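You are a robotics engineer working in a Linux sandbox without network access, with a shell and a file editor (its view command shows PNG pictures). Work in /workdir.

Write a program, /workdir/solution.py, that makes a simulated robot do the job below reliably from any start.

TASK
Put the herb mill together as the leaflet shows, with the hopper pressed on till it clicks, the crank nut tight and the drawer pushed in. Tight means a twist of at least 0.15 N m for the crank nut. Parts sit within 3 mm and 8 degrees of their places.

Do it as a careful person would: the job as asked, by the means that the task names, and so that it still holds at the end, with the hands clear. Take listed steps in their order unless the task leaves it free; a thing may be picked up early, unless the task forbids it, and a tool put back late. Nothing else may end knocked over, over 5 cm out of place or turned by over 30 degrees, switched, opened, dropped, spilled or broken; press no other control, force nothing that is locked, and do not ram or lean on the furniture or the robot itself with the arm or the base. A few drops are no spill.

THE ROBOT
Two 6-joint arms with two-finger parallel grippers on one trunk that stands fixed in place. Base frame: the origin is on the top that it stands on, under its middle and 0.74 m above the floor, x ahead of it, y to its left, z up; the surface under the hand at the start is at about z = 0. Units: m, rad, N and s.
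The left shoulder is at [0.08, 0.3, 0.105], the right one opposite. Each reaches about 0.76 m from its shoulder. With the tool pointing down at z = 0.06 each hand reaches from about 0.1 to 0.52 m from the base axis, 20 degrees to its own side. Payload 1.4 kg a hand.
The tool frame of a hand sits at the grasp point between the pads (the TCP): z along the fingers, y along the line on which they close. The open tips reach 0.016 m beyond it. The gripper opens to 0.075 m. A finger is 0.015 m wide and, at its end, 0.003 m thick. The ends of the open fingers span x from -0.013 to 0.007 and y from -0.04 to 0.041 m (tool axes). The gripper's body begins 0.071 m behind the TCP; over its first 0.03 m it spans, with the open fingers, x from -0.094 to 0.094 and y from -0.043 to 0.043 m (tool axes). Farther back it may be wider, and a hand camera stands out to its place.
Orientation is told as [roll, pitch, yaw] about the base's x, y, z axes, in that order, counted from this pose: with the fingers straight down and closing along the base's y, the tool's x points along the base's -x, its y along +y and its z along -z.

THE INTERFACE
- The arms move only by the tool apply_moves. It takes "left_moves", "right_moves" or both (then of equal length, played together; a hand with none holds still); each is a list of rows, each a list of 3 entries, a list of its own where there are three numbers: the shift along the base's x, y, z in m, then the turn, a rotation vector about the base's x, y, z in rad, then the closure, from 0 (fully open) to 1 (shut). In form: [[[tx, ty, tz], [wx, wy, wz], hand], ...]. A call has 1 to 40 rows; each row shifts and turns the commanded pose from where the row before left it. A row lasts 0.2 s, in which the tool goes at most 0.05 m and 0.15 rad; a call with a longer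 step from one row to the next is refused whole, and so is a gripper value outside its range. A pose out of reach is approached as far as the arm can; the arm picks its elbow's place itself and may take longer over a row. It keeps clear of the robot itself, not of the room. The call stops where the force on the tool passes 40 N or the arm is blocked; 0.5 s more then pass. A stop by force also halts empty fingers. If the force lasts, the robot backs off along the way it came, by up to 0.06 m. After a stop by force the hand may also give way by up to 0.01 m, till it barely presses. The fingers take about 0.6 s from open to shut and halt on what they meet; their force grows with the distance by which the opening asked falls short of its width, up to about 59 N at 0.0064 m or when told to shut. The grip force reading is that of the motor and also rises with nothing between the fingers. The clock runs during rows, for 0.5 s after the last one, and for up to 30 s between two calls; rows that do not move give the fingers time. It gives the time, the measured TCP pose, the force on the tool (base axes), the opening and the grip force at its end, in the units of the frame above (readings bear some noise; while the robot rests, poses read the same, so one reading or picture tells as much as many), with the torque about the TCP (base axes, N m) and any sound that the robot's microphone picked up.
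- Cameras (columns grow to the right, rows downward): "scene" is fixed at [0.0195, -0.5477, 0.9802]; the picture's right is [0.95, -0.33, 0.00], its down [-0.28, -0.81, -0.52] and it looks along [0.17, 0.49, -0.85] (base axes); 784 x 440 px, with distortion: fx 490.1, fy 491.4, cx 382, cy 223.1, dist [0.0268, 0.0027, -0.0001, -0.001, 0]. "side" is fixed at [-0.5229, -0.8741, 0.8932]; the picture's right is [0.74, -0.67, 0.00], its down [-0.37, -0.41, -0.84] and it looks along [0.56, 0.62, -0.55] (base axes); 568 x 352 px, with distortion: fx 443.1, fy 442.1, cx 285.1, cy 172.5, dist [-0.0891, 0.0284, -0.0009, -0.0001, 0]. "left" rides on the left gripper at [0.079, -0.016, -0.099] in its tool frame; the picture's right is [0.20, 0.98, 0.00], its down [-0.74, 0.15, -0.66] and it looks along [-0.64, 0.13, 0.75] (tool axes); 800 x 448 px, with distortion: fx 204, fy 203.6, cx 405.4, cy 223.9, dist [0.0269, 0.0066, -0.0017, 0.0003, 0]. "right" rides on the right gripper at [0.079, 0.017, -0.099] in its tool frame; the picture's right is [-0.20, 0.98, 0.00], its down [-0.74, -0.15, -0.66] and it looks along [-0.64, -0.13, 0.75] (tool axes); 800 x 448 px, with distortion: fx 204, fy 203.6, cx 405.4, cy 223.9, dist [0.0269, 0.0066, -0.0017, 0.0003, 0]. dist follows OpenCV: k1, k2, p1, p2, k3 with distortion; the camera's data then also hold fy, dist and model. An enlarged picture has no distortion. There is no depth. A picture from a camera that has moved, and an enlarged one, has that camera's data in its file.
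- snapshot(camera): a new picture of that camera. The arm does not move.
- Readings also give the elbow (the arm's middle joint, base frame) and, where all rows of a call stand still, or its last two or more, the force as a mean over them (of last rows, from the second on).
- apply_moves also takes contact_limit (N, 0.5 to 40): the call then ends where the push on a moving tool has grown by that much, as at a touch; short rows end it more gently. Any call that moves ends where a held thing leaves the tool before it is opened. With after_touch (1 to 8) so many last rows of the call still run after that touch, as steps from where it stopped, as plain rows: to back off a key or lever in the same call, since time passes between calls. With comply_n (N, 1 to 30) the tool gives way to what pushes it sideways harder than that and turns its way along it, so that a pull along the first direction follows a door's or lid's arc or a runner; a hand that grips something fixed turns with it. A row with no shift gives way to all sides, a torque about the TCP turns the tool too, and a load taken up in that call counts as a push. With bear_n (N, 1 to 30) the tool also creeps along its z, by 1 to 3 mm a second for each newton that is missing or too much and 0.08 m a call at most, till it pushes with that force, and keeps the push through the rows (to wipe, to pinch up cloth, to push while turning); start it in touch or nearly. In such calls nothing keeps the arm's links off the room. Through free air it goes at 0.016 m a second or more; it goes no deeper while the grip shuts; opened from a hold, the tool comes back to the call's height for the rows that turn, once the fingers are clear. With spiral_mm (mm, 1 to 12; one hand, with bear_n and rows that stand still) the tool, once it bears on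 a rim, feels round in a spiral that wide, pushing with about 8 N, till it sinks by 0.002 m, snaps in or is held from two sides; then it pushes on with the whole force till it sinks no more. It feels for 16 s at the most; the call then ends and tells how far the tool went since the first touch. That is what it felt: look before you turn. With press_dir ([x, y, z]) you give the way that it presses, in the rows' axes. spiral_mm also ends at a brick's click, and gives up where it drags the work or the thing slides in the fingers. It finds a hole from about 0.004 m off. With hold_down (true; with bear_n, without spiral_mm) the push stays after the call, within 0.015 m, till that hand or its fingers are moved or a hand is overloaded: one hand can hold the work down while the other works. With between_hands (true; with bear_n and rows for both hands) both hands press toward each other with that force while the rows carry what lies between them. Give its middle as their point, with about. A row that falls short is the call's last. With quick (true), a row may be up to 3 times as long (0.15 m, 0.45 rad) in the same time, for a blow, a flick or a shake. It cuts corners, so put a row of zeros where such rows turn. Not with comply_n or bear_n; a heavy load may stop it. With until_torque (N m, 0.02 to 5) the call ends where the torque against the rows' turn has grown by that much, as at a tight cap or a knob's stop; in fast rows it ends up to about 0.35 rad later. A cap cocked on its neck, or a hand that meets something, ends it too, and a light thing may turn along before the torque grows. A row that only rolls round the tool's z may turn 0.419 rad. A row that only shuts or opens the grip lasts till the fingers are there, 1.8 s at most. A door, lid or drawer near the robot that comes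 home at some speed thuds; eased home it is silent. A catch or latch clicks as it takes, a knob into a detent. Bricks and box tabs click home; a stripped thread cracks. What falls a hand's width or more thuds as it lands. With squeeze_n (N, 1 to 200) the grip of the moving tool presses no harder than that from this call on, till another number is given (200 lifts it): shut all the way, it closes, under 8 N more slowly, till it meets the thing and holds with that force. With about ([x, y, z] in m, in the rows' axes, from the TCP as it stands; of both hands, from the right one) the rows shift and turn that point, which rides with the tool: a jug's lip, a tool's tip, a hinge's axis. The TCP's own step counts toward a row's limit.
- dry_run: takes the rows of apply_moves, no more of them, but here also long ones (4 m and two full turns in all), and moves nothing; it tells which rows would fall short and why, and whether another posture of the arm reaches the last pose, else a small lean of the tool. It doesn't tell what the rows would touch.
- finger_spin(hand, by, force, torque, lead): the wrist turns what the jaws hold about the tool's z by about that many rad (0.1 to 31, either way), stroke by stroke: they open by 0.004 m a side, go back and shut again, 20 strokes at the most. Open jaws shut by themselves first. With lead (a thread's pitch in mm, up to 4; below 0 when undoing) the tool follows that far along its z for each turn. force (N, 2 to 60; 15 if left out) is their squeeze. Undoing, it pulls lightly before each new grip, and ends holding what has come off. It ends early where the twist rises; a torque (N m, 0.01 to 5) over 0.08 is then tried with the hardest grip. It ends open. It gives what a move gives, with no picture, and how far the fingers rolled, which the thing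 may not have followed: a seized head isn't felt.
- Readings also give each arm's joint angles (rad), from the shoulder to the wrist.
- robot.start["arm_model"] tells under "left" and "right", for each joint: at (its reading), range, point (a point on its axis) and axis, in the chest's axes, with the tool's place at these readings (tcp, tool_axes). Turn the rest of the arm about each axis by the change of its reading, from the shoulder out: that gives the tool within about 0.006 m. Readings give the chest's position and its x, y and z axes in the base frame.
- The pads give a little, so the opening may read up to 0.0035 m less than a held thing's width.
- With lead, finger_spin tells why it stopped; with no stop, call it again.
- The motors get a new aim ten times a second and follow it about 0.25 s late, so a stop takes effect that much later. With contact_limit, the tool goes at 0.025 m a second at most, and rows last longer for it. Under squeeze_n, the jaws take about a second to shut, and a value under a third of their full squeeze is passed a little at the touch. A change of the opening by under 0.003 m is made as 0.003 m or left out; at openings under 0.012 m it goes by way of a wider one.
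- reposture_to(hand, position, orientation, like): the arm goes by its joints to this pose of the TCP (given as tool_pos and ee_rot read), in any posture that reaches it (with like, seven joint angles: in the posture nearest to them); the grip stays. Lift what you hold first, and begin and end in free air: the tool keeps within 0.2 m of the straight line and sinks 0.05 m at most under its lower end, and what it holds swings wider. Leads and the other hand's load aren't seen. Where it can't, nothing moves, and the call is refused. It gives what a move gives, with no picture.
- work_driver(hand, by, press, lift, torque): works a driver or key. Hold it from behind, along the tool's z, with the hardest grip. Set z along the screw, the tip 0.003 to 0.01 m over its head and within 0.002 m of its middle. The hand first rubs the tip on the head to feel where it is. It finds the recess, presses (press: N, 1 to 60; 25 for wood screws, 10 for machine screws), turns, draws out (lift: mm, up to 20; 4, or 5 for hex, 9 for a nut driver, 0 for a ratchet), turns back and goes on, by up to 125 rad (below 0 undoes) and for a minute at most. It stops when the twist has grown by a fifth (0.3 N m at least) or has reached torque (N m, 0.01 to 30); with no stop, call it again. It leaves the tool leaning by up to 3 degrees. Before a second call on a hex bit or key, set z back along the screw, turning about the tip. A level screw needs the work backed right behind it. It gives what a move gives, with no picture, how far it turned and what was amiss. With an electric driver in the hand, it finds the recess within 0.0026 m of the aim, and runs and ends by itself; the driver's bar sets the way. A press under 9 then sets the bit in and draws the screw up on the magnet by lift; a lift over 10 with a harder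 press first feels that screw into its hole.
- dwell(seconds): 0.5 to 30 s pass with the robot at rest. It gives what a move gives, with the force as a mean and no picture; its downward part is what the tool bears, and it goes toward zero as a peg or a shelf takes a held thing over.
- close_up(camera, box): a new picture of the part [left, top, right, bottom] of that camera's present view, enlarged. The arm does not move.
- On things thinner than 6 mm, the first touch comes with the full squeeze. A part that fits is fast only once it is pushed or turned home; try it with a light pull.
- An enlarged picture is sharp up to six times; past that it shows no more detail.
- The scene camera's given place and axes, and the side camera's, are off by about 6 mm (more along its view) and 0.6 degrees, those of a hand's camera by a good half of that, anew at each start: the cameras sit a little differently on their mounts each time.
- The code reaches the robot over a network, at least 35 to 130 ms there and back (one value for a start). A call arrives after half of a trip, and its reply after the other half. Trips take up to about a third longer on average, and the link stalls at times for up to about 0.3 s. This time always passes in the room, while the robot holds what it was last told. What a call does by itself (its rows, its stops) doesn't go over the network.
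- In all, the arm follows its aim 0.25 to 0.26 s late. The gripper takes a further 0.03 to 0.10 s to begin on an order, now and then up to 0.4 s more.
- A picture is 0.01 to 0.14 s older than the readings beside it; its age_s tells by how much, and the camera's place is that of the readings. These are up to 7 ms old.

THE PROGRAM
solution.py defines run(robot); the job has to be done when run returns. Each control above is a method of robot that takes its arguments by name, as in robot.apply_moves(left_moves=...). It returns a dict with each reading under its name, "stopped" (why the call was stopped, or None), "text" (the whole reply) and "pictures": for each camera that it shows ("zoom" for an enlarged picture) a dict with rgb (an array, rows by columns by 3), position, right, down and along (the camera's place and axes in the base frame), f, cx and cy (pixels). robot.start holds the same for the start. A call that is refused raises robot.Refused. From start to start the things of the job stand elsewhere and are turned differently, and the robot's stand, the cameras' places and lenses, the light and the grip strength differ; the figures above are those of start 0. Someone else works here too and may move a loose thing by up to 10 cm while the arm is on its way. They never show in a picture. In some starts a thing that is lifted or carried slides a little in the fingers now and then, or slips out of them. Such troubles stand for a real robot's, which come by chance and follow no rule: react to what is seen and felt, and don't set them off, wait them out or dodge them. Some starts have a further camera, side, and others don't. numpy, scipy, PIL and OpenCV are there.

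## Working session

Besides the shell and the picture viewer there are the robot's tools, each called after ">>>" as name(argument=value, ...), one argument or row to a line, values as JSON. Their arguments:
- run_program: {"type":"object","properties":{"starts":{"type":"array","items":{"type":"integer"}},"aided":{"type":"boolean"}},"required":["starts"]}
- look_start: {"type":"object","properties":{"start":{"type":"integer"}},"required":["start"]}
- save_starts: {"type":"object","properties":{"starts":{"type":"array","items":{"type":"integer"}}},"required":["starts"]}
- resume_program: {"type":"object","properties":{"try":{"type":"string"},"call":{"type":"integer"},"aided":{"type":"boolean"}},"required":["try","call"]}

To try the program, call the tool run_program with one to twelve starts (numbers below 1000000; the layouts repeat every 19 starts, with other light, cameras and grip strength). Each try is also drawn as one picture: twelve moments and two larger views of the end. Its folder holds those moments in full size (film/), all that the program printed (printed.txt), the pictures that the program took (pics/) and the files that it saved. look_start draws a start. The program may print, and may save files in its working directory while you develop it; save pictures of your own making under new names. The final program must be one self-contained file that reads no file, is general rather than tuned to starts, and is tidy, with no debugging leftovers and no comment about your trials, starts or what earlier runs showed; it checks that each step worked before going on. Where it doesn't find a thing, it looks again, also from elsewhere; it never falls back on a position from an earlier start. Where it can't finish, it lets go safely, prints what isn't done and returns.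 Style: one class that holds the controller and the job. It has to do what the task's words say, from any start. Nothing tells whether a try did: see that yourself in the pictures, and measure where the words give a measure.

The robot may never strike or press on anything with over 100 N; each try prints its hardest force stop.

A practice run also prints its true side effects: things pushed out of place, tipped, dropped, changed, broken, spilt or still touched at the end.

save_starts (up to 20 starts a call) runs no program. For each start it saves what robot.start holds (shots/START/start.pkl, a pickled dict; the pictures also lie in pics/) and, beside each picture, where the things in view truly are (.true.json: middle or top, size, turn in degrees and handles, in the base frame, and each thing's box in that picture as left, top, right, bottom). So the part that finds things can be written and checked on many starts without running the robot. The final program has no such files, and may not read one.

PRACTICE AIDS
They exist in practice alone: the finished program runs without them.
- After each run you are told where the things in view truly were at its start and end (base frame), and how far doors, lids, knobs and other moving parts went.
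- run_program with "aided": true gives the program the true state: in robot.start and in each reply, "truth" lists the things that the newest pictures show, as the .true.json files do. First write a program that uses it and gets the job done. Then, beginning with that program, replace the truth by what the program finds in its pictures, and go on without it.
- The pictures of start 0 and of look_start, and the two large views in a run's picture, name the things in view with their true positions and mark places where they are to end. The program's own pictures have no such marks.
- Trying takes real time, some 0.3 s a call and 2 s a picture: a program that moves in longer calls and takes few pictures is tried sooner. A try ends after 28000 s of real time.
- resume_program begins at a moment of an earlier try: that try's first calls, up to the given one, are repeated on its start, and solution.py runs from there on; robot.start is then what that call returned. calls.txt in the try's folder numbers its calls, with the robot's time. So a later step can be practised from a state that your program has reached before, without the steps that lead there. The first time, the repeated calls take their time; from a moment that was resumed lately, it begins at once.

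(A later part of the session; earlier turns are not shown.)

View /workdir/v/a.png

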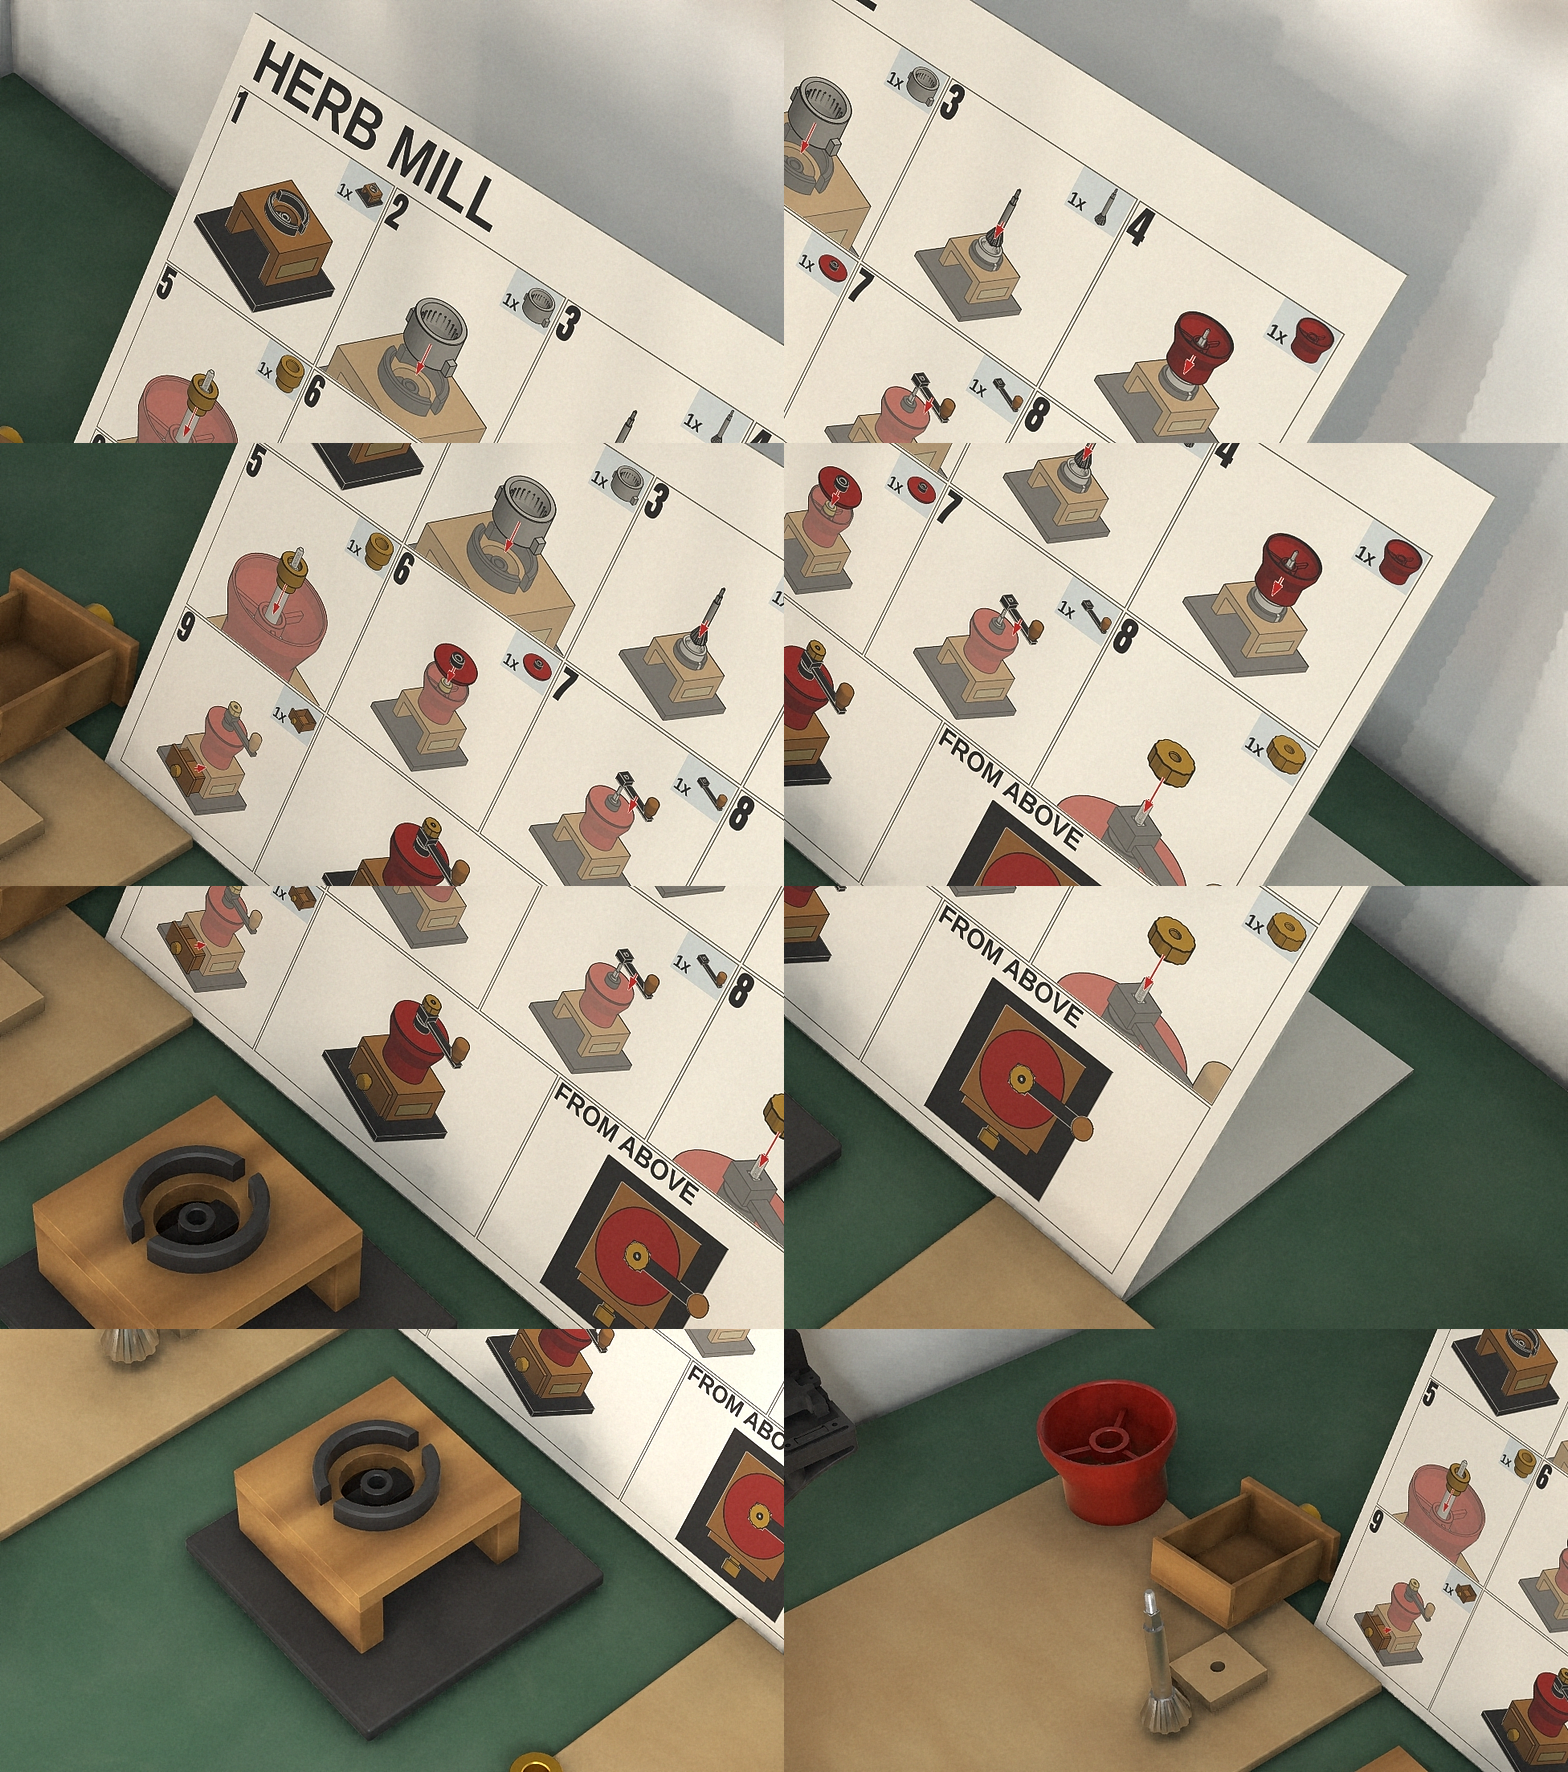

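```bash
cd /workdir; cat > solution.py <<'EOF'
import numpy as np, time, os, sys
def run(robot):
    print(os.getcwd(), os.path.exists('/workdir/shots'), sys.version, os.cpu_count())
    print([m for m in dir(robot) if not m.startswith('__')])
    def mv(**k):
        t=time.time(); r=robot.apply_moves(**k); 
        print('real %.2f'%(time.time()-t), type(r), type(r['pictures']), list(r['pictures']), r['t'], r['right_tool_pos'], r['right_ee_rot'], r['right_ft_force'], r['stopped'])
        return r
    r=mv(right_moves=[[[0,0,0.03],[0,0,0],0]]*2)
    print(r['text']); print(list(r))
    r=mv(right_moves=[[[0,0,0],[0,0,0],0]]*2)
    for i in range(5): r=mv(right_moves=[[[0.001,0,0],[0,0,0],0]])
    for i in range(5): r=mv(right_moves=[[[-0.001,0,0],[0,0,0],0]])
    for i in range(5): r=mv(right_moves=[[[0,0.001,0],[0,0,0],0]])
    for i in range(5): r=mv(right_moves=[[[0,-0.001,0],[0,0,0],0]])
    for i in range(5): r=mv(right_moves=[[[0,0,0.002],[0,0,0],0]])
    for i in range(5): r=mv(right_moves=[[[0,0,-0.002],[0,0,0],0]])
    t=time.time(); r=robot.snapshot(camera='right'); print(time.time()-t, list(r), r['text'])
    t=time.time(); r=robot.close_up(camera='right',box=[200,100,500,300]); print(time.time()-t, list(r), r['text'])
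    t=time.time(); r=robot.dwell(seconds=0.5); print(time.time()-t, list(r), r['text'])
    t=time.time(); r=robot.dry_run(right_moves=[[[0.5,0,0],[0,0,0],0]]); print(time.time()-t, list(r), r['text'])
    t=time.time(); r=robot.dry_run(right_moves=[[[0.05,0,0],[0,0,0],0]]); print(time.time()-t, list(r), r['text'])
EOF
```

```text
(no output)
```

>>> run_program(
  starts=[0],
  aided=true,
)

```text
start 0: the program ran to its end; ended at 26 s after 37 calls; force stops 0; side effects: none; picture: runs/003_start0/film.png
truly, at the start (base frame, m): mill base middle [0.356, -0.025, 0.035], turned -60.0 degrees; ring burr middle [0.2, 0.041, 0.012], turned -126.0 degrees; burr spindle middle [0.13, 0.167, 0.056], turned 5.0 degrees; bearing bush middle [0.327, -0.212, 0.018], turned -63.0 degrees; hopper lid middle [0.378, -0.376, 0.019], turned 75.0 degrees; mill crank middle [0.145, -0.132, 0.017], turned 58.0 degrees; mill drawer middle [0.37, 0.364, 0.027], turned 150.0 degrees; mill hopper middle [0.253, 0.221, 0.038], turned -71.0 degrees; crank nut middle [0.293, -0.415, 0.015], turned -161.0 degrees; parts board middle [0.316, 0.277, 0.009], turned -90.0 degrees; parts board middle [0.318, -0.303, 0.004], turned -90.0 degrees; leaflet middle [0.578, -0.012, 0.133], turned -90.0 degrees
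truly, at the end (base frame, m): mill base middle [0.356, -0.025, 0.035], turned -60.0 degrees; ring burr middle [0.2, 0.041, 0.012], turned -126.0 degrees; burr spindle middle [0.13, 0.167, 0.056], turned 5.0 degrees; bearing bush middle [0.327, -0.212, 0.018], turned -63.0 degrees; hopper lid middle [0.378, -0.376, 0.019], turned 75.0 degrees; mill crank middle [0.145, -0.132, 0.017], turned 58.0 degrees; mill drawer middle [0.37, 0.364, 0.027], turned 150.0 degrees; mill hopper middle [0.253, 0.221, 0.038], turned -71.0 degrees; crank nut middle [0.293, -0.415, 0.015], turned -161.0 degrees; parts board middle [0.316, 0.277, 0.009], turned -90.0 degrees; parts board middle [0.318, -0.303, 0.004], turned -90.0 degrees; leaflet middle [0.578, -0.012, 0.133], turned -90.0 degrees
0, -0.1] None
real 1.67 <class 'dict'> <class 'dict'> [] 22.6 [0.3985, -0.2932, 0.1497] [0.012, 0.005, -0.003] [2.7, 0.3, 1.8] None
real 0.85 <class 'dict'> <class 'dict'> [] 23.4 [0.3987, -0.2936, 0.1496] [0.012, 0.005, -0.005] [4.5, 0.1, 2.7] None
real 0.81 <class 'dict'> <class 'dict'> [] 24.2 [0.3974, -0.2934, 0.1479] [0.012, 0.012, -0.004] [3.3, -0.3, 2.3] None
real 0.69 <class 'dict'> <class 'dict'> [] 25.0 [0.3967, -0.2938, 0.1453] [0.012, 0.018, -0.005] [5.1, -0.6, 2.4] None
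1.458066701889038 ['stopped', 'text', 'taken', 'truth', 'pictures'] taken
0.8601644039154053 ['stopped', 'text', '2.26 times; it has an f, cx and cy of its own', 'truth', 'pictures'] 2.26 times; it has an f, cx and cy of its own
1.1079552173614502 ['stopped', 'text', 't', 'left_tool_pos', 'left_ee_rot', 'left_ft_force', 'left_mean force', 'left_moment', 'left_finger_gap', 'left_finger_force', 'left_joint angles', 'left_elbow', 'right_tool_pos', 'right_ee_rot', 'right_ft_force', 'right_mean force', 'right_moment', 'right_finger_gap', 'right_finger_force', 'right_joint angles', 'right_elbow', 'chest position', 'chest axes', 'truth', 'pictures'] t: 26.1
left_tool_pos: [0.3977, 0.2924, 0.113]
left_ee_rot: [-0.017, 0.01, 0.007]
left_ft_force: [-0.8, -0.3, -0.4]
left_mean force: [0.01, 0.07, -0.26]
left_moment: [-0.02, 0.0, 0.02]
left_finger_gap: 0.0749
left_finger_force: 0.1
left_joint angles: [0.012, 0.438, 0.0, 1.339, 1.375, 1.553, 0.017]
left_elbow: [0.192, 0.2981, 0.344]
right_tool_pos: [0.397, -0.2938, 0.1452]
right_ee_rot: [0.012, 0.016, -0.005]
right_ft_force: [4.6, -0.1, 2.5]
right_mean force: [3.96, 0.09, 2.49]
right_moment: [0.0, 0.0, -0.01]
right_finger_gap: 0.0749
right_finger_force: 0.0
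right_joint angles: [0.01, 0.456, 0.0, 1.185, 1.515, 1.559, 0.016]
right_elbow: [0.1961, -0.299, 0.3422]
chest position: [-0.0, 0.0, 0.1052]
chest axes: [[1.0, 0.0, 0.0], [0.0, 1.0, 0.0], [0.0, 0.0, 1.0]]
0.3486135005950928 ['stopped', 'text', 'right hand would fall short', 'truth', 'pictures'] right hand would fall short: row 1 (row 1: joint 4 at its end (1 is at the shoulder); short by 0.485 m and 0.0 rad; no clear posture reaches the last pose from here)
0.20154404640197754 ['stopped', 'text', 'right hand would fall short', 'truth', 'pictures'] right hand would fall short: row 1 (row 1: joint 4 at its end (1 is at the shoulder); short by 0.035 m and 0.0 rad; no clear posture reaches the last pose from here; it does with the tool turned by [0.192, -0.192, 0.0] rad about the base axes)
```

```bash
cd /workdir; cut -c1-700 runs/003*/printed.txt; ls runs/003*/pics | wc -l
```

```text
/workdir/runs/003_start0 True 3.13.15 (main, Aug  5 2026, 12:25:43) [GCC 15.3.0] 2
['Refused', '_answer', '_n', 'start']
real 1.09 <class 'dict'> <class 'dict'> [] 1.0 [0.3973, -0.2936, 0.1467] [0.012, 0.009, -0.004] [-3.4, 0.2, -1.6] None
t: 1.0
left_tool_pos: [0.3977, 0.2923, 0.113]
left_ee_rot: [-0.017, 0.01, 0.007]
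left_ft_force: [-0.5, -1.2, -0.5]
left_moment: [-0.01, -0.01, 0.03]
left_finger_gap: 0.0749
left_finger_force: 0.1
left_joint angles: [0.012, 0.438, 0.0, 1.339, 1.375, 1.553, 0.017]
left_elbow: [0.192, 0.2981, 0.344]
right_tool_pos: [0.3973, -0.2936, 0.1467]
right_ee_rot: [0.012, 0.009, -0.004]
right_ft_force: [-3.4, 0.2, -1.6]
right_moment: [0.02, -0.04, 0.0]
right_finger_gap: 0.0749
right_finger_force: 0.0
right_joint angles: [0.012, 0.452, 0.0, 1.183, 1.515, 1.559, 0.016]
right_elbow: [0.1949, -0.2979, 0.343]
right hand out of reach, approached as far as the arm can: row 2 (row 2: joint 4 at its end (1 is at the shoulder); short by 0.032 m and 0.0 rad)
right joints allow a turn about the tool's z of: [2.094, -2.094]
chest position: [-0.0, 0.0, 0.1052]
chest axes: [[1.0, 0.0, 0.0], [0.0, 1.0, 0.0], [0.0, 0.0, 1.0]]
['stopped', 'text', 't', 'left_tool_pos', 'left_ee_rot', 'left_ft_force', 'left_moment', 'left_finger_gap', 'left_finger_force', 'left_joint angles', 'left_elbow', 'right_tool_pos', 'right_ee_rot', 'right_ft_force', 'right_moment', 'right_finger_gap', 'right_finger_force', 'right_joint angles', 'right_elbow', 'right hand out of reach, approached as far as the arm can', "right joints allow a turn about the tool's z of", 'chest position', 'chest axes', 'truth', 'pictures']
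real 0.99 <class 'dict'> <class 'dict'> [] 1.9 [0.3967, -0.2936, 0.1469] [0.012, 0.012, -0.004] [-2.8, 0.0, -1.1] None
real 0.79 <class 'dict'> <class 'dict'> [] 2.7 [0.3958, -0.2936, 0.1474] [0.012, 0.016, -0.003] [-4.6, 0.1, -2.5] None
real 0.80 <class 'dict'> <class 'dict'> [] 3.5 [0.3961, -0.2939, 0.1477] [0.012, 0.014, -0.003] [-5.6, 0.1, -3.2] None
real 0.80 <class 'dict'> <class 'dict'> [] 4.2 [0.3974, -0.2935, 0.1491] [0.013, 0.009, -0.004] [-5.6, -0.1, -3.7] None
real 0.82 <class 'dict'> <class 'dict'> [] 5.0 [0.3981, -0.2937, 0.1503] [0.012, 0.004, -0.005] [-5.9, 0.2, -3.4] None
real 0.83 <class 'dict'> <class 'dict'> [] 5.8 [0.3987, -0.2935, 0.1492] [0.012, 0.007, -0.004] [-6.4, 1.0, -3.0] None
real 1.77 <class 'dict'> <class 'dict'> [] 6.5 [0.3988, -0.2937, 0.1493] [0.012, 0.007, -0.004] [-5.6, -0.2, -2.1] None
real 0.78 <class 'dict'> <class 'dict'> [] 7.3 [0.3987, -0.2936, 0.1494] [0.012, 0.007, -0.004] [-4.2, -0.1, -2.1] None
real 0.79 <class 'dict'> <class 'dict'> [] 8.1 [0.3988, -0.2938, 0.1495] [0.012, 0.005, -0.003] [-1.8, -0.7, -1.0] None
real 0.81 <class 'dict'> <class 'dict'> [] 8.8 [0.3989, -0.2938, 0.1495] [0.012, 0.005, -0.003] [-0.7, 0.4, -0.1] None
real 0.84 <class 'dict'> <class 'dict'> [] 9.6 [0.3989, -0.2936, 0.1496] [0.012, 0.005, -0.003] [0.8, 0.6, 0.7] None
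real 0.60 <class 'dict'> <class 'dict'> [] 10.3 [0.3989, -0.2933, 0.1495] [0.012, 0.005, -0.003] [0.4, -0.3, 0.6] None
real 0.70 <class 'dict'> <class 'dict'> [] 11.1 [0.3988, -0.2928, 0.1496] [0.012, 0.005, -0.002] [0.1, -0.8, 0.6] None
real 1.62 <class 'dict'> <class 'dict'> [] 11.9 [0.3987, -0.2928, 0.1496] [0.012, 0.005, -0.002] [0.3, 0.6, 0.8] None
real 0.80 <class 'dict'> <class 'dict'> [] 12.7 [0.3988, -0.2925, 0.1496] [0.012, 0.005, -0.002] [1.5, -1.3, 0.7] None
real 0.84 <class 'dict'> <class 'dict'> [] 13.4 [0.3986, -0.2919, 0.1496] [0.012, 0.005, -0.002] [0.3, -0.9, 0.9] None
real 0.85 <class 'dict'> <class 'dict'> [] 14.2 [0.3986, -0.2919, 0.1496] [0.012, 0.005, -0.002] [2.0, -0.5, 1.2] None
real 0.81 <class 'dict'> <class 'dict'> [] 14.9 [0.3986, -0.292, 0.1495] [0.012, 0.007, -0.002] [0.4, -0.2, 0.6] None
real 0.86 <class 'dict'> <class 'dict'> [] 15.7 [0.3984, -0.2924, 0.1496] [0.012, 0.007, -0.002] [1.3, 0.1, 0.4] None
real 0.78 <class 'dict'> <class 'dict'> [] 16.5 [0.3986, -0.2926, 0.1492] [0.012, 0.005, -0.002] [2.3, 0.2, 0.5] None
real 1.55 <class 'dict'> <class 'dict'> [] 17.2 [0.3987, -0.2933, 0.1495] [0.012, 0.005, -0.003] [2.8, 0.9, 0.5] None
real 0.71 <class 'dict'> <class 'dict'> [] 18.0 [0.3985, -0.2936, 0.1495] [0.012, 0.007, -0.005] [0.5, 0.5, 0.1] None
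real 0.81 <class 'dict'> <class 'dict'> [] 18.8 [0.3986, -0.2936, 0.1497] [0.012, 0.005, -0.006] [2.5, 0.5, 1.1] None
real 0.83 <class 'dict'> <class 'dict'> [] 19.5 [0.3985, -0.2937, 0.1497] [0.012, 0.007, -0.005] [1.8, 0.6, 1.3] None
real 0.77 <class 'dict'> <class 'dict'> [] 20.3 [0.3984, -0.2937, 0.1498] [0.012, 0.007, -0.005] [2.4, 0.8, 0.9] None
real 0.83 <class 'dict'> <class 'dict'> [] 21.1 [0.3983, -0.2932, 0.1498] [0.012, 0.007, -0.003] [2.1, 0.0, 0.8] None
real 0.85 <class 'dict'> <class 'dict'> [] 21.8 [0.3983, -0.2932, 0.1498] [0.012, 0.007, -0.003] [1.9, -1.0, -0.1] None
real 1.67 <class 'dict'> <class 'dict'> [] 22.6 [0.3985, -0.2932, 0.1497] [0.012, 0.005, -0.003] [2.7, 0.3, 1.8] None
real 0.85 <class 'dict'> <class 'dict'> [] 23.4 [0.3987, -0.2936, 0.1496] [0.012, 0.005, -0.005] [4.5, 0.1, 2.7] None
real 0.81 <class 'dict'> <class 'dict'> [] 24.2 [0.3974, -0.2934, 0.1479] [0.012, 0.012, -0.004] [3.3, -0.3, 2.3] None
real 0.69 <class 'dict'> <class 'dict'> [] 25.0 [0.3967, -0.2938, 0.1453] [0.012, 0.018, -0.005] [5.1, -0.6, 2.4] None
1.458066701889038 ['stopped', 'text', 'taken', 'truth', 'pictures'] taken
0.8601644039154053 ['stopped', 'text', '2.26 times; it has an f, cx and cy of its own', 'truth', 'pictures'] 2.26 times; it has an f, cx and cy of its own
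1.1079552173614502 ['stopped', 'text', 't', 'left_tool_pos', 'left_ee_rot', 'left_ft_force', 'left_mean force', 'left_moment', 'left_finger_gap', 'left_finger_force', 'left_joint angles', 'left_elbow', 'right_tool_pos', 'right_ee_rot', 'right_ft_force', 'right_mean force', 'right_moment', 'right_finger_gap', 'right_finger_force', 'right_joint angles', 'right_elbow', 'chest position', 'chest axes', 'truth', 'pictures'] t: 26.1
left_tool_pos: [0.3977, 0.2924, 0.113]
left_ee_rot: [-0.017, 0.01, 0.007]
left_ft_force: [-0.8, -0.3, -0.4]
left_mean force: [0.01, 0.07, -0.26]
left_moment: [-0.02, 0.0, 0.02]
left_finger_gap: 0.0749
left_finger_force: 0.1
left_joint angles: [0.012, 0.438, 0.0, 1.339, 1.375, 1.553, 0.017]
left_elbow: [0.192, 0.2981, 0.344]
right_tool_pos: [0.397, -0.2938, 0.1452]
right_ee_rot: [0.012, 0.016, -0.005]
right_ft_force: [4.6, -0.1, 2.5]
right_mean force: [3.96, 0.09, 2.49]
right_moment: [0.0, 0.0, -0.01]
right_finger_gap: 0.0749
right_finger_force: 0.0
right_joint angles: [0.01, 0.456, 0.0, 1.185, 1.515, 1.559, 0.016]
right_elbow: [0.1961, -0.299, 0.3422]
chest position: [-0.0, 0.0, 0.1052]
chest axes: [[1.0, 0.0, 0.0], [0.0, 1.0, 0.0], [0.0, 0.0, 1.0]]
0.3486135005950928 ['stopped', 'text', 'right hand would fall short', 'truth', 'pictures'] right hand would fall short: row 1 (row 1: joint 4 at its end (1 is at the shoulder); short by 0.485 m and 0.0 rad; no clear posture reaches the last pose from here)
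0.20154404640197754 ['stopped', 'text', 'right hand would fall short', 'truth', 'pictures'] right hand would fall short: row 1 (row 1: joint 4 at its end (1 is at the shoulder); short by 0.035 m and 0.0 rad; no clear posture reaches the last pose from here; it does with the tool turned by [0.192, -0.192, 0.0] rad about the base axes)
12
```

```bash
cd /workdir; pip list 2>/dev/null | head -40; which gcc cc; cat > lib.py <<'EOF'
import numpy as np, cv2, time, pickle
from scipy.spatial.transform import Rotation as Rot
R0=np.diag([-1.,1.,-1.])
def rv(v): return Rot.from_rotvec(np.asarray(v,float)).as_matrix()
def logr(R): return Rot.from_matrix(R).as_rotvec()
def Rz(a): return rv([0,0,a])
def Ry(a): return rv([0,a,0])
def Rx(a): return rv([a,0,0])
def T_(R=None,p=None):
    T=np.eye(4)
    if R is not None: T[:3,:3]=R
    if p is not None: T[:3,3]=p
    return T
def inv(T): return T_(T[:3,:3].T,-T[:3,:3].T@T[:3,3])
def pose_of(r,h): return T_(Rot.from_euler('xyz',r[h+'_ee_rot']).as_matrix()@R0, r[h+'_tool_pos'])
J=[0,1,3,4,5,6]
class Kin:
    def __init__(s,start,h):
        m=start['arm_model'][h]; c=np.array(start['chest position'])
        s.at=np.array(m['at'])[J]; s.rng=np.array(m['range'])[J]
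        s.pt=np.array(m['point'])[J]+c; s.ax=np.array(m['axis'])[J]; s.ax/=np.linalg.norm(s.ax,axis=1)[:,None]
        s.T0=T_(Rot.from_matrix(np.array(m['tool_axes']).T).as_matrix(),np.array(m['tcp'])+c)
    def chain(s,q):
        T=np.eye(4); P=[];A=[]
        for i in range(6):
            P.append(T[:3,:3]@s.pt[i]+T[:3,3]); A.append(T[:3,:3]@s.ax[i])
            R=cv2.Rodrigues(s.ax[i]*(q[i]-s.at[i]))[0]
            T=T@T_(R,s.pt[i]-R@s.pt[i])
        return T@s.T0,np.array(P),np.array(A)
    def fk(s,q): return s.chain(q)[0]
    def jac(s,q):
        T,P,A=s.chain(q); return np.vstack([np.cross(A,T[:3,3]-P).T,A.T])
    def ik(s,T,q0=None,it=60):
        q=np.array(s.at if q0 is None else q0,float)
        for k in range(it):
            F,P,A=s.chain(q)
            e=np.r_[T[:3,3]-F[:3,3],0.3*logr(T[:3,:3]@F[:3,:3].T)]
            if np.linalg.norm(e)<1e-5: break
            Jm=np.vstack([np.cross(A,F[:3,3]-P).T,0.3*A.T])
            dq=np.linalg.solve(Jm.T@Jm+1e-4*np.eye(6),Jm.T@e)
            q=q+dq*min(1,0.4/np.abs(dq).max())
        margin=min((q-s.rng[:,0]).min(),(s.rng[:,1]-q).min())
        return q,(margin if np.linalg.norm(e)<1e-3 else -9)
def camT(p): return T_(Rot.from_matrix(np.array([p['right'],p['down'],p['along']]).T).as_matrix(),p['position'])
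def project(p,X,T=None):
    T=camT(p) if T is None else T
    Y=(np.atleast_2d(X)-T[:3,3])@T[:3,:3]
    x=Y[:,0]/Y[:,2]; y=Y[:,1]/Y[:,2]
    if 'dist' in p:
        k1,k2,p1,p2,k3=p['dist']; r2=x*x+y*y; d=1+k1*r2+k2*r2**2+k3*r2**3
        x,y=x*d+2*p1*x*y+p2*(r2+2*x*x),y*d+p1*(r2+2*y*y)+2*p2*x*y
    return np.c_[p['f']*x+p['cx'],p.get('fy',p['f'])*y+p['cy']]
SH={'left':np.array([0.06,0.3,0]),'right':np.array([0.06,-0.3,0])}
def tool_pose(h,p,tilt=0,roll=0,az=None):
    p=np.array(p,float); d=p-SH[h]
    if az is None: az=np.arctan2(d[1],d[0])
    return T_(Rz(az)@Ry(-tilt)@Rz(roll)@R0,p)
class Bot:
    def __init__(s,robot):
        s.robot=robot; s.r=robot.start; s.grip={'left':0,'right':0}
        st=robot.start if 'arm_model' in robot.start else pickle.load(open('/workdir/shots/0/start.pkl','rb'))
        s.kin={h:Kin(st,h) for h in SH}; s.log=[]
        s.pic=dict(st['pictures'])
        s.mount={h:inv(pose_of(st,h))@camT(st['pictures'][h]) for h in SH}
    def pose(s,h): return pose_of(s.r,h)
    def q(s,h): return np.array(s.r[h+'_joint angles'])[J]
    def rows(s,h,rows,**k):
        for i in range(0,len(rows),40):
            s.r=s.robot.apply_moves(**{h+'_moves':rows[i:i+40]},**k)
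            s.log.append((h,rows[i:i+40],k,{a:b for a,b in s.r.items() if a not in('pictures',)}))
            if s.r['stopped']: print('STOP',s.r['stopped']); break
        return s.r
    def line(s,h,dp,dr=(0,0,0),grip=None,step=0.03,still=0,**k):
        if grip is not None: s.grip[h]=grip
        dp=np.array(dp,float);dr=np.array(dr,float)
        n=int(max(1,np.ceil(np.linalg.norm(dp)/step),np.ceil(np.linalg.norm(dr)/0.12)))
        return s.rows(h,[[(dp/n).tolist(),(dr/n).tolist(),s.grip[h]]]*n+[[[0,0,0],[0,0,0],s.grip[h]]]*still,**k)
    def goto(s,h,T,it=1,**k):
        for i in range(it):
            C=s.pose(h); s.line(h,T[:3,3]-C[:3,3],logr(T[:3,:3]@C[:3,:3].T),**k)
    def jgoto(s,h,T):
        K=s.kin[h]; q0=s.q(h); q1,m=K.ik(T,q0)
        if m<0: print('unreachable',m,q1); return False
        n=int(np.abs(q1-q0).max()/0.06)+2
        P=[K.fk(q0+(q1-q0)*i/n) for i in range(n+1)]
        s.rows(h,[[(b[:3,3]-a[:3,3]).tolist(),logr(b[:3,:3]@a[:3,:3].T).tolist(),s.grip[h]] for a,b in zip(P,P[1:])])
        return True
    def zoom(s,cam,X,rad):
        p=s.pic[cam]; T=s.pose(cam)@s.mount[cam] if cam in SH else camT(p)
        u,v=project(p,X,T)[0]; d=(np.array(X)-T[:3,3])@T[:3,2]; r=rad*p['f']/d
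        H,W=p['rgb'].shape[:2]
        box=[int(max(0,u-r)),int(max(0,v-r)),int(min(W,u+r)),int(min(H,v+r))]
        try: z=s.robot.close_up(camera=cam,box=box)
        except s.robot.Refused as e: print('refused',e,box); return None
        s.log.append(('pic',cam,box,{k:v for k,v in z['pictures']['zoom'].items() if k!='rgb'},z.get('truth')))
        return z['pictures']['zoom']
    def snap(s,cam):
        z=s.robot.snapshot(camera=cam); s.log.append(('pic',cam,None,{k:v for k,v in z['pictures'][cam].items() if k!='rgb'},z.get('truth')))
        return z['pictures'][cam]
    def save(s): pickle.dump(s.log,open('log.pkl','wb'))
np.set_printoptions(precision=4,suppress=True,linewidth=160)
EOF
python3 -c "
from lib import *
st=pickle.load(open('shots/0/start.pkl','rb'))
K=Kin(st,'right')
print(K.chain(np.array([0,0,np.pi/2,0,np.pi/2,0])))
for tilt in (0,10,20,30,45,60,90):
    print('tilt',tilt)
    for r in (0.1,0.15,0.2,0.25,0.3,0.35,0.4,0.45,0.5,0.55,0.6,0.65):
        zs=[z for z in np.arange(0,0.45,0.01) if K.ik(tool_pose('right',[0.06+r,-0.3,z],np.radians(tilt)))[1]>0.03]
        print(' %.2f:%s'%(r,('%.2f-%.2f'%(zs[0],zs[-1]) if zs else '-')),end='')
    print()
"
```

```text
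(array([[ 0.0001,  0.0001,  1.    ,  0.5653],
       [ 0.    ,  1.    , -0.0001, -0.3001],
       [-1.    ,  0.    ,  0.0001,  0.3853],
       [ 0.    ,  0.    ,  0.    ,  1.    ]]), array([[ 0.06  , -0.3   ,  0.0643],
       [ 0.08  , -0.3   ,  0.1052],
       [ 0.0799, -0.3   ,  0.3693],
       [ 0.325 , -0.3   ,  0.4292],
       [ 0.3989, -0.3   ,  0.4687],
       [ 0.4342, -0.3   ,  0.4292]]), array([[ 0.    ,  0.    ,  1.    ],
       [ 0.    ,  1.    ,  0.    ],
       [ 0.    ,  1.    , -0.    ],
       [ 0.    ,  1.    , -0.    ],
       [ 0.0001,  0.0001, -1.    ],
       [ 1.    , -0.0001,  0.0001]]))
tilt 0
 0.10:0.00-0.14 0.15:0.00-0.16 0.20:0.00-0.17 0.25:0.00-0.17 0.30:0.00-0.16 0.35:0.00-0.14 0.40:0.00-0.10 0.45:0.00-0.04 0.50:- 0.55:- 0.60:- 0.65:-
tilt 10
 0.10:0.00-0.16 0.15:0.00-0.18 0.20:0.00-0.20 0.25:0.00-0.21 0.30:0.00-0.20 0.35:0.00-0.19 0.40:0.00-0.16 0.45:0.00-0.12 0.50:0.00-0.04 0.55:- 0.60:- 0.65:-
tilt 20
 0.10:0.00-0.18 0.15:0.00-0.22 0.20:0.00-0.24 0.25:0.00-0.25 0.30:0.00-0.25 0.35:0.00-0.24 0.40:0.00-0.22 0.45:0.00-0.19 0.50:0.00-0.13 0.55:0.00-0.03 0.60:- 0.65:-
tilt 30
 0.10:0.00-0.21 0.15:0.00-0.25 0.20:0.00-0.28 0.25:0.00-0.29 0.30:0.00-0.30 0.35:0.00-0.29 0.40:0.00-0.27 0.45:0.00-0.25 0.50:0.00-0.20 0.55:0.00-0.13 0.60:0.00-0.01 0.65:-
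tilt 45
 0.10:0.07-0.27 0.15:0.00-0.32 0.20:0.00-0.35 0.25:0.00-0.36 0.30:0.00-0.37 0.35:0.00-0.37 0.40:0.00-0.35 0.45:0.00-0.33 0.50:0.00-0.29 0.55:0.00-0.24 0.60:0.00-0.17 0.65:0.00-0.06
tilt 60
 0.10:0.17-0.36 0.15:0.11-0.40 0.20:0.04-0.43 0.25:0.03-0.44 0.30:0.00-0.44 0.35:0.00-0.44 0.40:0.00-0.42 0.45:0.00-0.40 0.50:0.00-0.37 0.55:0.00-0.33 0.60:0.00-0.28 0.65:0.00-0.21
tilt 90
 0.10:0.31-0.44 0.15:0.28-0.44 0.20:0.23-0.44 0.25:0.16-0.44 0.30:0.15-0.44 0.35:0.09-0.44 0.40:0.08-0.44 0.45:0.06-0.44 0.50:0.03-0.44 0.55:0.00-0.44 0.60:0.00-0.44 0.65:0.00-0.40which: no gcc in (/usr/local/sbin:/usr/local/bin:/usr/sbin:/usr/bin:/sbin:/bin)
which: no cc in (/usr/local/sbin:/usr/local/bin:/usr/sbin:/usr/bin:/sbin:/bin)
```

```bash
cd /workdir; cat > solution.py <<'EOF'
import sys; sys.path.insert(0,'/workdir')
from lib import *
def run(robot):
    b=Bot(robot); t0=time.time()
    tr={t['name']:t for t in robot.start['truth']}
    n=[0]
    def z(cam,X,r,label):
        if b.zoom(cam,X,r) is not None: n[0]+=1; print(n[0],cam,label,'%.0f'%(time.time()-t0))
    z('scene',b.pose('right')[:3,3]+[0,0,0.06],0.13,'rgripper')
    z('side',b.pose('left')[:3,3]+[0,0,0.06],0.13,'lgripper')
    def look(h,name,rad,views):
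        X=np.array(tr[name]['centre'])
        for (dr,zz,tilt,roll) in views:
            d=X-SH[h]; az=np.arctan2(d[1],d[0])
            p=np.array([X[0]+dr*np.cos(az),X[1]+dr*np.sin(az),zz])
            T=tool_pose(h,p,np.radians(tilt),np.radians(roll),az)
            if b.jgoto(h,T):
                C=b.pose(h); print('  err',C[:3,3]-T[:3,3],logr(C[:3,:3]@T[:3,:3].T))
                z(h,X,rad,name+str((dr,zz,tilt,roll)))
    look('right','hopper lid',0.055,[(0.04,0.08,0,0),(-0.02,0.06,15,0)])
    look('right','crank nut',0.025,[(0.05,0.06,-10,0),(-0.02,0.05,10,0)])
    b.line('right',[0,0,0.05])
    look('right','bearing bush',0.025,[(0.05,0.06,-10,0),(-0.02,0.05,10,0)])
    b.line('right',[0,0,0.05])
    look('right','mill crank',0.06,[(0.05,0.09,0,0),(-0.0,0.07,0,70)])
    b.line('right',[0,0,0.05])
    look('right','mill base',0.1,[(0.0,0.13,10,0)])
    look('right','mill base',0.045,[(0.03,0.11,5,0),(-0.04,0.12,30,0)])
    b.jgoto('right',tool_pose('right',[0.3,-0.4,0.12]))
    look('left','mill drawer',0.07,[(0.04,0.10,0,0),(-0.03,0.09,15,0)])
    b.line('left',[0,0,0.04])
    look('left','mill hopper',0.055,[(0.07,0.12,-10,0),(-0.04,0.12,15,0)])
    b.jgoto('left',tool_pose('left',[0.25,0.15,0.15],0.1))
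    look('left','burr spindle',0.065,[(0.06,0.15,10,0)])
    look('left','ring burr',0.04,[(0.05,0.07,-10,0),(0.0,0.06,10,0)])
    b.line('left',[0,0,0.08])
    look('left','mill base',0.1,[(-0.02,0.13,20,0)])
    h='right'
    for ax in range(3):
        for sg in (1,-1):
            for i in range(5):
                d=np.zeros(3); d[ax]=0.002*sg; b.line(h,d); print(ax,sg,b.r['right_tool_pos'],b.r['right_ee_rot'],b.r['right_ft_force'])
    b.save(); print(time.time()-t0)
EOF
```

```text
(no output)
```

>>> run_program(
  starts=[0],
  aided=true,
)

```text
start 0: the program ran to its end; ended at 95 s after 77 calls; force stops 0; side effects: none; picture: runs/004_start0/film.png
truly, at the start (base frame, m): mill base middle [0.356, -0.025, 0.035], turned -60.0 degrees; ring burr middle [0.2, 0.041, 0.012], turned -126.0 degrees; burr spindle middle [0.13, 0.167, 0.056], turned 5.0 degrees; bearing bush middle [0.327, -0.212, 0.018], turned -63.0 degrees; hopper lid middle [0.378, -0.376, 0.019], turned 75.0 degrees; mill crank middle [0.145, -0.132, 0.017], turned 58.0 degrees; mill drawer middle [0.37, 0.364, 0.027], turned 150.0 degrees; mill hopper middle [0.253, 0.221, 0.038], turned -71.0 degrees; crank nut middle [0.293, -0.415, 0.015], turned -161.0 degrees; parts board middle [0.316, 0.277, 0.009], turned -90.0 degrees; parts board middle [0.318, -0.303, 0.004], turned -90.0 degrees; leaflet middle [0.578, -0.012, 0.133], turned -90.0 degrees
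truly, at the end (base frame, m): mill base middle [0.356, -0.025, 0.035], turned -60.0 degrees; ring burr middle [0.2, 0.041, 0.012], turned -126.0 degrees; burr spindle middle [0.13, 0.167, 0.056], turned 5.0 degrees; bearing bush middle [0.327, -0.212, 0.018], turned -63.0 degrees; hopper lid middle [0.378, -0.376, 0.019], turned 75.0 degrees; mill crank middle [0.169, -0.077, 0.017], turned 59.0 degrees; mill drawer middle [0.37, 0.364, 0.027], turned 150.0 degrees; mill hopper middle [0.253, 0.221, 0.038], turned -71.0 degrees; crank nut middle [0.293, -0.415, 0.015], turned -161.0 degrees; parts board middle [0.318, -0.303, 0.004], turned -90.0 degrees; leaflet middle [0.578, -0.012, 0.133], turned -90.0 degrees; parts board middle [0.316, 0.277, 0.009], turned -90.0 degrees; washing tub middle [0.296, -0.785, 0.03], turned -90.0 degrees; tea towel middle [0.279, -0.804, 0.028], its own corners [[0.287, -0.705, 0.009], [0.387, -0.748, 0.005], [0.343, -0.804, 0.035], [0.163, -0.796, 0.005]], 17% lying open
0.0031] [-0.0014  0.0037 -0.0074]
18 left burr spindle(0.06, 0.15, 10, 0) 94
  err [-0.0073  0.0049  0.0014] [-0.0025 -0.0092 -0.0059]
19 left ring burr(0.05, 0.07, -10, 0) 100
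  err [-0.0004  0.0015 -0.004 ] [0.0456 0.026  0.0071]
20 left ring burr(0.0, 0.06, 10, 0) 104
  err [-0.0098  0.0101  0.0113] [0.0141 0.0129 0.0051]
21 left mill base(-0.02, 0.13, 20, 0) 109
0 1 [0.2997, -0.3979, 0.1228] [0.0, -0.037, -0.391] [-2.7, 1.6, -2.3]
0 1 [0.3008, -0.3972, 0.1224] [0.0, -0.034, -0.389] [-4.6, 1.3, -2.7]
0 1 [0.3032, -0.3982, 0.1226] [0.0, -0.037, -0.388] [-4.1, 1.7, -1.4]
0 1 [0.3052, -0.3991, 0.1227] [0.0, -0.037, -0.388] [-4.5, 2.0, -2.9]
0 1 [0.3066, -0.3992, 0.1224] [0.0, -0.037, -0.388] [-4.6, 1.3, -1.7]
0 -1 [0.3067, -0.3993, 0.1225] [0.0, -0.037, -0.388] [-2.9, 1.2, -2.4]
0 -1 [0.3067, -0.3997, 0.1228] [0.0, -0.037, -0.389] [-1.8, 0.6, -0.6]
0 -1 [0.3065, -0.4, 0.1229] [0.0, -0.037, -0.389] [-0.2, 0.8, 0.2]
0 -1 [0.3064, -0.4002, 0.123] [0.0, -0.038, -0.391] [3.3, -0.6, 1.0]
0 -1 [0.3059, -0.4006, 0.1232] [0.0, -0.037, -0.391] [3.5, -0.8, 1.5]
1 1 [0.3055, -0.3999, 0.1225] [0.0, -0.035, -0.389] [4.3, -2.2, 1.5]
1 1 [0.3048, -0.3984, 0.1215] [0.0, -0.03, -0.388] [3.2, -0.8, 1.1]
1 1 [0.304, -0.3972, 0.1218] [0.0, -0.031, -0.386] [3.4, -2.5, 0.4]
1 1 [0.3035, -0.3956, 0.1218] [0.002, -0.03, -0.384] [2.7, -2.9, 2.1]
1 1 [0.3043, -0.3937, 0.1215] [0.002, -0.03, -0.386] [3.8, -2.7, 1.0]
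1 -1 [0.3042, -0.3934, 0.1215] [0.002, -0.03, -0.386] [4.4, -1.9, 2.2]
1 -1 [0.3037, -0.3942, 0.1216] [0.002, -0.03, -0.389] [4.2, -1.7, 0.6]
1 -1 [0.3035, -0.3946, 0.1216] [0.002, -0.03, -0.389] [3.0, -0.9, 0.4]
1 -1 [0.3031, -0.3957, 0.1215] [0.002, -0.03, -0.393] [1.6, 1.2, -0.3]
1 -1 [0.3024, -0.3977, 0.1215] [0.002, -0.03, -0.393] [1.5, -0.4, -0.1]
2 1 [0.302, -0.3977, 0.1217] [0.002, -0.028, -0.393] [1.1, 0.2, -0.5]
2 1 [0.3004, -0.3973, 0.1221] [0.002, -0.021, -0.391] [-0.8, 1.1, -2.5]
2 1 [0.2993, -0.3965, 0.123] [0.002, -0.016, -0.391] [-1.1, 1.6, -2.6]
2 1 [0.2998, -0.397, 0.1249] [0.002, -0.017, -0.393] [-1.8, 0.5, -1.9]
2 1 [0.2985, -0.3965, 0.126] [0.002, -0.014, -0.393] [-3.2, 1.3, -2.7]
2 -1 [0.2993, -0.3968, 0.127] [0.002, -0.016, -0.393] [-0.2, 0.6, -1.8]
2 -1 [0.2996, -0.397, 0.1269] [0.002, -0.017, -0.393] [1.1, 0.4, -1.3]
2 -1 [0.2998, -0.3971, 0.1269] [0.002, -0.017, -0.393] [2.2, 0.4, 0.8]
2 -1 [0.3007, -0.3974, 0.1267] [0.002, -0.023, -0.393] [2.6, -0.8, 1.0]
2 -1 [0.3017, -0.3978, 0.1254] [0.002, -0.028, -0.393] [3.3, -1.0, 2.3]
136.65716290473938
```

```bash
cd /workdir; cut -c1-200 runs/004*/printed.txt; ls runs/004*/pics | wc -l
```

```text
1 scene rgripper 1
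2 side lgripper 2
  err [-0.0042  0.0039  0.0054] [ 0.0089  0.0071 -0.0044]
3 right hopper lid(0.04, 0.08, 0, 0) 6
  err [ 0.0034 -0.0005 -0.0078] [0.0079 0.0246 0.0001]
4 right hopper lid(-0.02, 0.06, 15, 0) 11
  err [ 0.0027 -0.0001  0.002 ] [-0.0253 -0.0517  0.0065]
5 right crank nut(0.05, 0.06, -10, 0) 15
  err [-0.0024  0.0006  0.0001] [0.0205 0.0418 0.0045]
6 right crank nut(-0.02, 0.05, 10, 0) 21
  err [-0.0069 -0.0012  0.0074] [ 0.0052 -0.0031 -0.0061]
7 right bearing bush(0.05, 0.06, -10, 0) 27
  err [-0.0009  0.0011 -0.002 ] [-0.0173  0.0433 -0.0028]
8 right bearing bush(-0.02, 0.05, 10, 0) 32
  err [-0.0055 -0.003   0.0052] [ 0.0036  0.0004 -0.0014]
9 right mill crank(0.05, 0.09, 0, 0) 38
  err [0.0017 0.0012 0.0034] [-0.0057 -0.0012 -0.0241]
10 right mill crank(-0.0, 0.07, 0, 70) 44
  err [-0.001  -0.0054  0.009 ] [-0.0095 -0.0043  0.0456]
11 right mill base(0.0, 0.13, 10, 0) 52
  err [-0.0009 -0.0011  0.0013] [ 0.0053 -0.0043 -0.0155]
12 right mill base(0.03, 0.11, 5, 0) 56
  err [-0.0005  0.0012 -0.0081] [-0.0283  0.0427 -0.0143]
13 right mill base(-0.04, 0.12, 30, 0) 63
  err [-0.0063 -0.0045  0.003 ] [-0.0137  0.0114  0.0115]
14 left mill drawer(0.04, 0.1, 0, 0) 71
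  err [ 0.0046 -0.0003 -0.0057] [-0.005   0.0151 -0.0101]
15 left mill drawer(-0.03, 0.09, 15, 0) 76
  err [-0.005   0.0043  0.0071] [-0.007  -0.0117 -0.0091]
16 left mill hopper(0.07, 0.12, -10, 0) 82
  err [-0.0011 -0.0001  0.0034] [ 0.0132  0.0322 -0.0015]
17 left mill hopper(-0.04, 0.12, 15, 0) 88
  err [ 0.0032 -0.0084  0.0031] [-0.0014  0.0037 -0.0074]
18 left burr spindle(0.06, 0.15, 10, 0) 94
  err [-0.0073  0.0049  0.0014] [-0.0025 -0.0092 -0.0059]
19 left ring burr(0.05, 0.07, -10, 0) 100
  err [-0.0004  0.0015 -0.004 ] [0.0456 0.026  0.0071]
20 left ring burr(0.0, 0.06, 10, 0) 104
  err [-0.0098  0.0101  0.0113] [0.0141 0.0129 0.0051]
21 left mill base(-0.02, 0.13, 20, 0) 109
0 1 [0.2997, -0.3979, 0.1228] [0.0, -0.037, -0.391] [-2.7, 1.6, -2.3]
0 1 [0.3008, -0.3972, 0.1224] [0.0, -0.034, -0.389] [-4.6, 1.3, -2.7]
0 1 [0.3032, -0.3982, 0.1226] [0.0, -0.037, -0.388] [-4.1, 1.7, -1.4]
0 1 [0.3052, -0.3991, 0.1227] [0.0, -0.037, -0.388] [-4.5, 2.0, -2.9]
0 1 [0.3066, -0.3992, 0.1224] [0.0, -0.037, -0.388] [-4.6, 1.3, -1.7]
0 -1 [0.3067, -0.3993, 0.1225] [0.0, -0.037, -0.388] [-2.9, 1.2, -2.4]
0 -1 [0.3067, -0.3997, 0.1228] [0.0, -0.037, -0.389] [-1.8, 0.6, -0.6]
0 -1 [0.3065, -0.4, 0.1229] [0.0, -0.037, -0.389] [-0.2, 0.8, 0.2]
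0 -1 [0.3064, -0.4002, 0.123] [0.0, -0.038, -0.391] [3.3, -0.6, 1.0]
0 -1 [0.3059, -0.4006, 0.1232] [0.0, -0.037, -0.391] [3.5, -0.8, 1.5]
1 1 [0.3055, -0.3999, 0.1225] [0.0, -0.035, -0.389] [4.3, -2.2, 1.5]
1 1 [0.3048, -0.3984, 0.1215] [0.0, -0.03, -0.388] [3.2, -0.8, 1.1]
1 1 [0.304, -0.3972, 0.1218] [0.0, -0.031, -0.386] [3.4, -2.5, 0.4]
1 1 [0.3035, -0.3956, 0.1218] [0.002, -0.03, -0.384] [2.7, -2.9, 2.1]
1 1 [0.3043, -0.3937, 0.1215] [0.002, -0.03, -0.386] [3.8, -2.7, 1.0]
1 -1 [0.3042, -0.3934, 0.1215] [0.002, -0.03, -0.386] [4.4, -1.9, 2.2]
1 -1 [0.3037, -0.3942, 0.1216] [0.002, -0.03, -0.389] [4.2, -1.7, 0.6]
1 -1 [0.3035, -0.3946, 0.1216] [0.002, -0.03, -0.389] [3.0, -0.9, 0.4]
1 -1 [0.3031, -0.3957, 0.1215] [0.002, -0.03, -0.393] [1.6, 1.2, -0.3]
1 -1 [0.3024, -0.3977, 0.1215] [0.002, -0.03, -0.393] [1.5, -0.4, -0.1]
2 1 [0.302, -0.3977, 0.1217] [0.002, -0.028, -0.393] [1.1, 0.2, -0.5]
2 1 [0.3004, -0.3973, 0.1221] [0.002, -0.021, -0.391] [-0.8, 1.1, -2.5]
2 1 [0.2993, -0.3965, 0.123] [0.002, -0.016, -0.391] [-1.1, 1.6, -2.6]
2 1 [0.2998, -0.397, 0.1249] [0.002, -0.017, -0.393] [-1.8, 0.5, -1.9]
2 1 [0.2985, -0.3965, 0.126] [0.002, -0.014, -0.393] [-3.2, 1.3, -2.7]
2 -1 [0.2993, -0.3968, 0.127] [0.002, -0.016, -0.393] [-0.2, 0.6, -1.8]
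2 -1 [0.2996, -0.397, 0.1269] [0.002, -0.017, -0.393] [1.1, 0.4, -1.3]
2 -1 [0.2998, -0.3971, 0.1269] [0.002, -0.017, -0.393] [2.2, 0.4, 0.8]
2 -1 [0.3007, -0.3974, 0.1267] [0.002, -0.023, -0.393] [2.6, -0.8, 1.0]
2 -1 [0.3017, -0.3978, 0.1254] [0.002, -0.028, -0.393] [3.3, -1.0, 2.3]
136.65716290473938
50
```

```bash
cd /workdir; cat > mont.py <<'EOF'
import sys,cv2,numpy as np,glob
# usage: mont.py rundir cols width idx...
d=glob.glob('runs/'+sys.argv[1]+'*')[0]; cols=int(sys.argv[2]); w=int(sys.argv[3]); ims=[]
for k in sys.argv[4:]:
    f=glob.glob(f'{d}/pics/{int(k):03d}_*.png')[0] if k.isdigit() else (glob.glob(f'{d}/{k}')[0])
    im=cv2.imread(f); im=cv2.resize(im,(w,int(w*0.56)),interpolation=cv2.INTER_AREA); cv2.putText(im,k[-20:],(4,18),0,0.6,(0,255,255),2); ims.append(im)
while len(ims)%cols: ims.append(ims[0]*0)
cv2.imwrite('v/a.png',np.vstack([np.hstack(ims[i:i+cols]) for i in range(0,len(ims),cols)]))
EOF
python3 mont.py 004 2 780 1 2 3 4 5 6 7 8; cp v/a.png v/a1.png;  python3 mont.py 004 2 780 9 10 11 12 13 21 14 15; cp v/a.png v/a2.png; python3 mont.py 004 2 780 16 17 18 19 20
```

```text
Traceback (most recent call last):
  File "/workdir/mont.py", line 5, in <module>
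    f=glob.glob(f'{d}/pics/{int(k):03d}_*.png')[0] if k.isdigit() else (glob.glob(f'{d}/{k}')[0])
      ~~~~~~~~~~~~~~~~~~~~~~~~~~~~~~~~~~~~~~~~~^^^
IndexError: list index out of range
Traceback (most recent call last):
  File "/workdir/mont.py", line 5, in <module>
    f=glob.glob(f'{d}/pics/{int(k):03d}_*.png')[0] if k.isdigit() else (glob.glob(f'{d}/{k}')[0])
      ~~~~~~~~~~~~~~~~~~~~~~~~~~~~~~~~~~~~~~~~~^^^
IndexError: list index out of range
Traceback (most recent call last):
  File "/workdir/mont.py", line 5, in <module>
    f=glob.glob(f'{d}/pics/{int(k):03d}_*.png')[0] if k.isdigit() else (glob.glob(f'{d}/{k}')[0])
      ~~~~~~~~~~~~~~~~~~~~~~~~~~~~~~~~~~~~~~~~~^^^
IndexError: list index out of range
```

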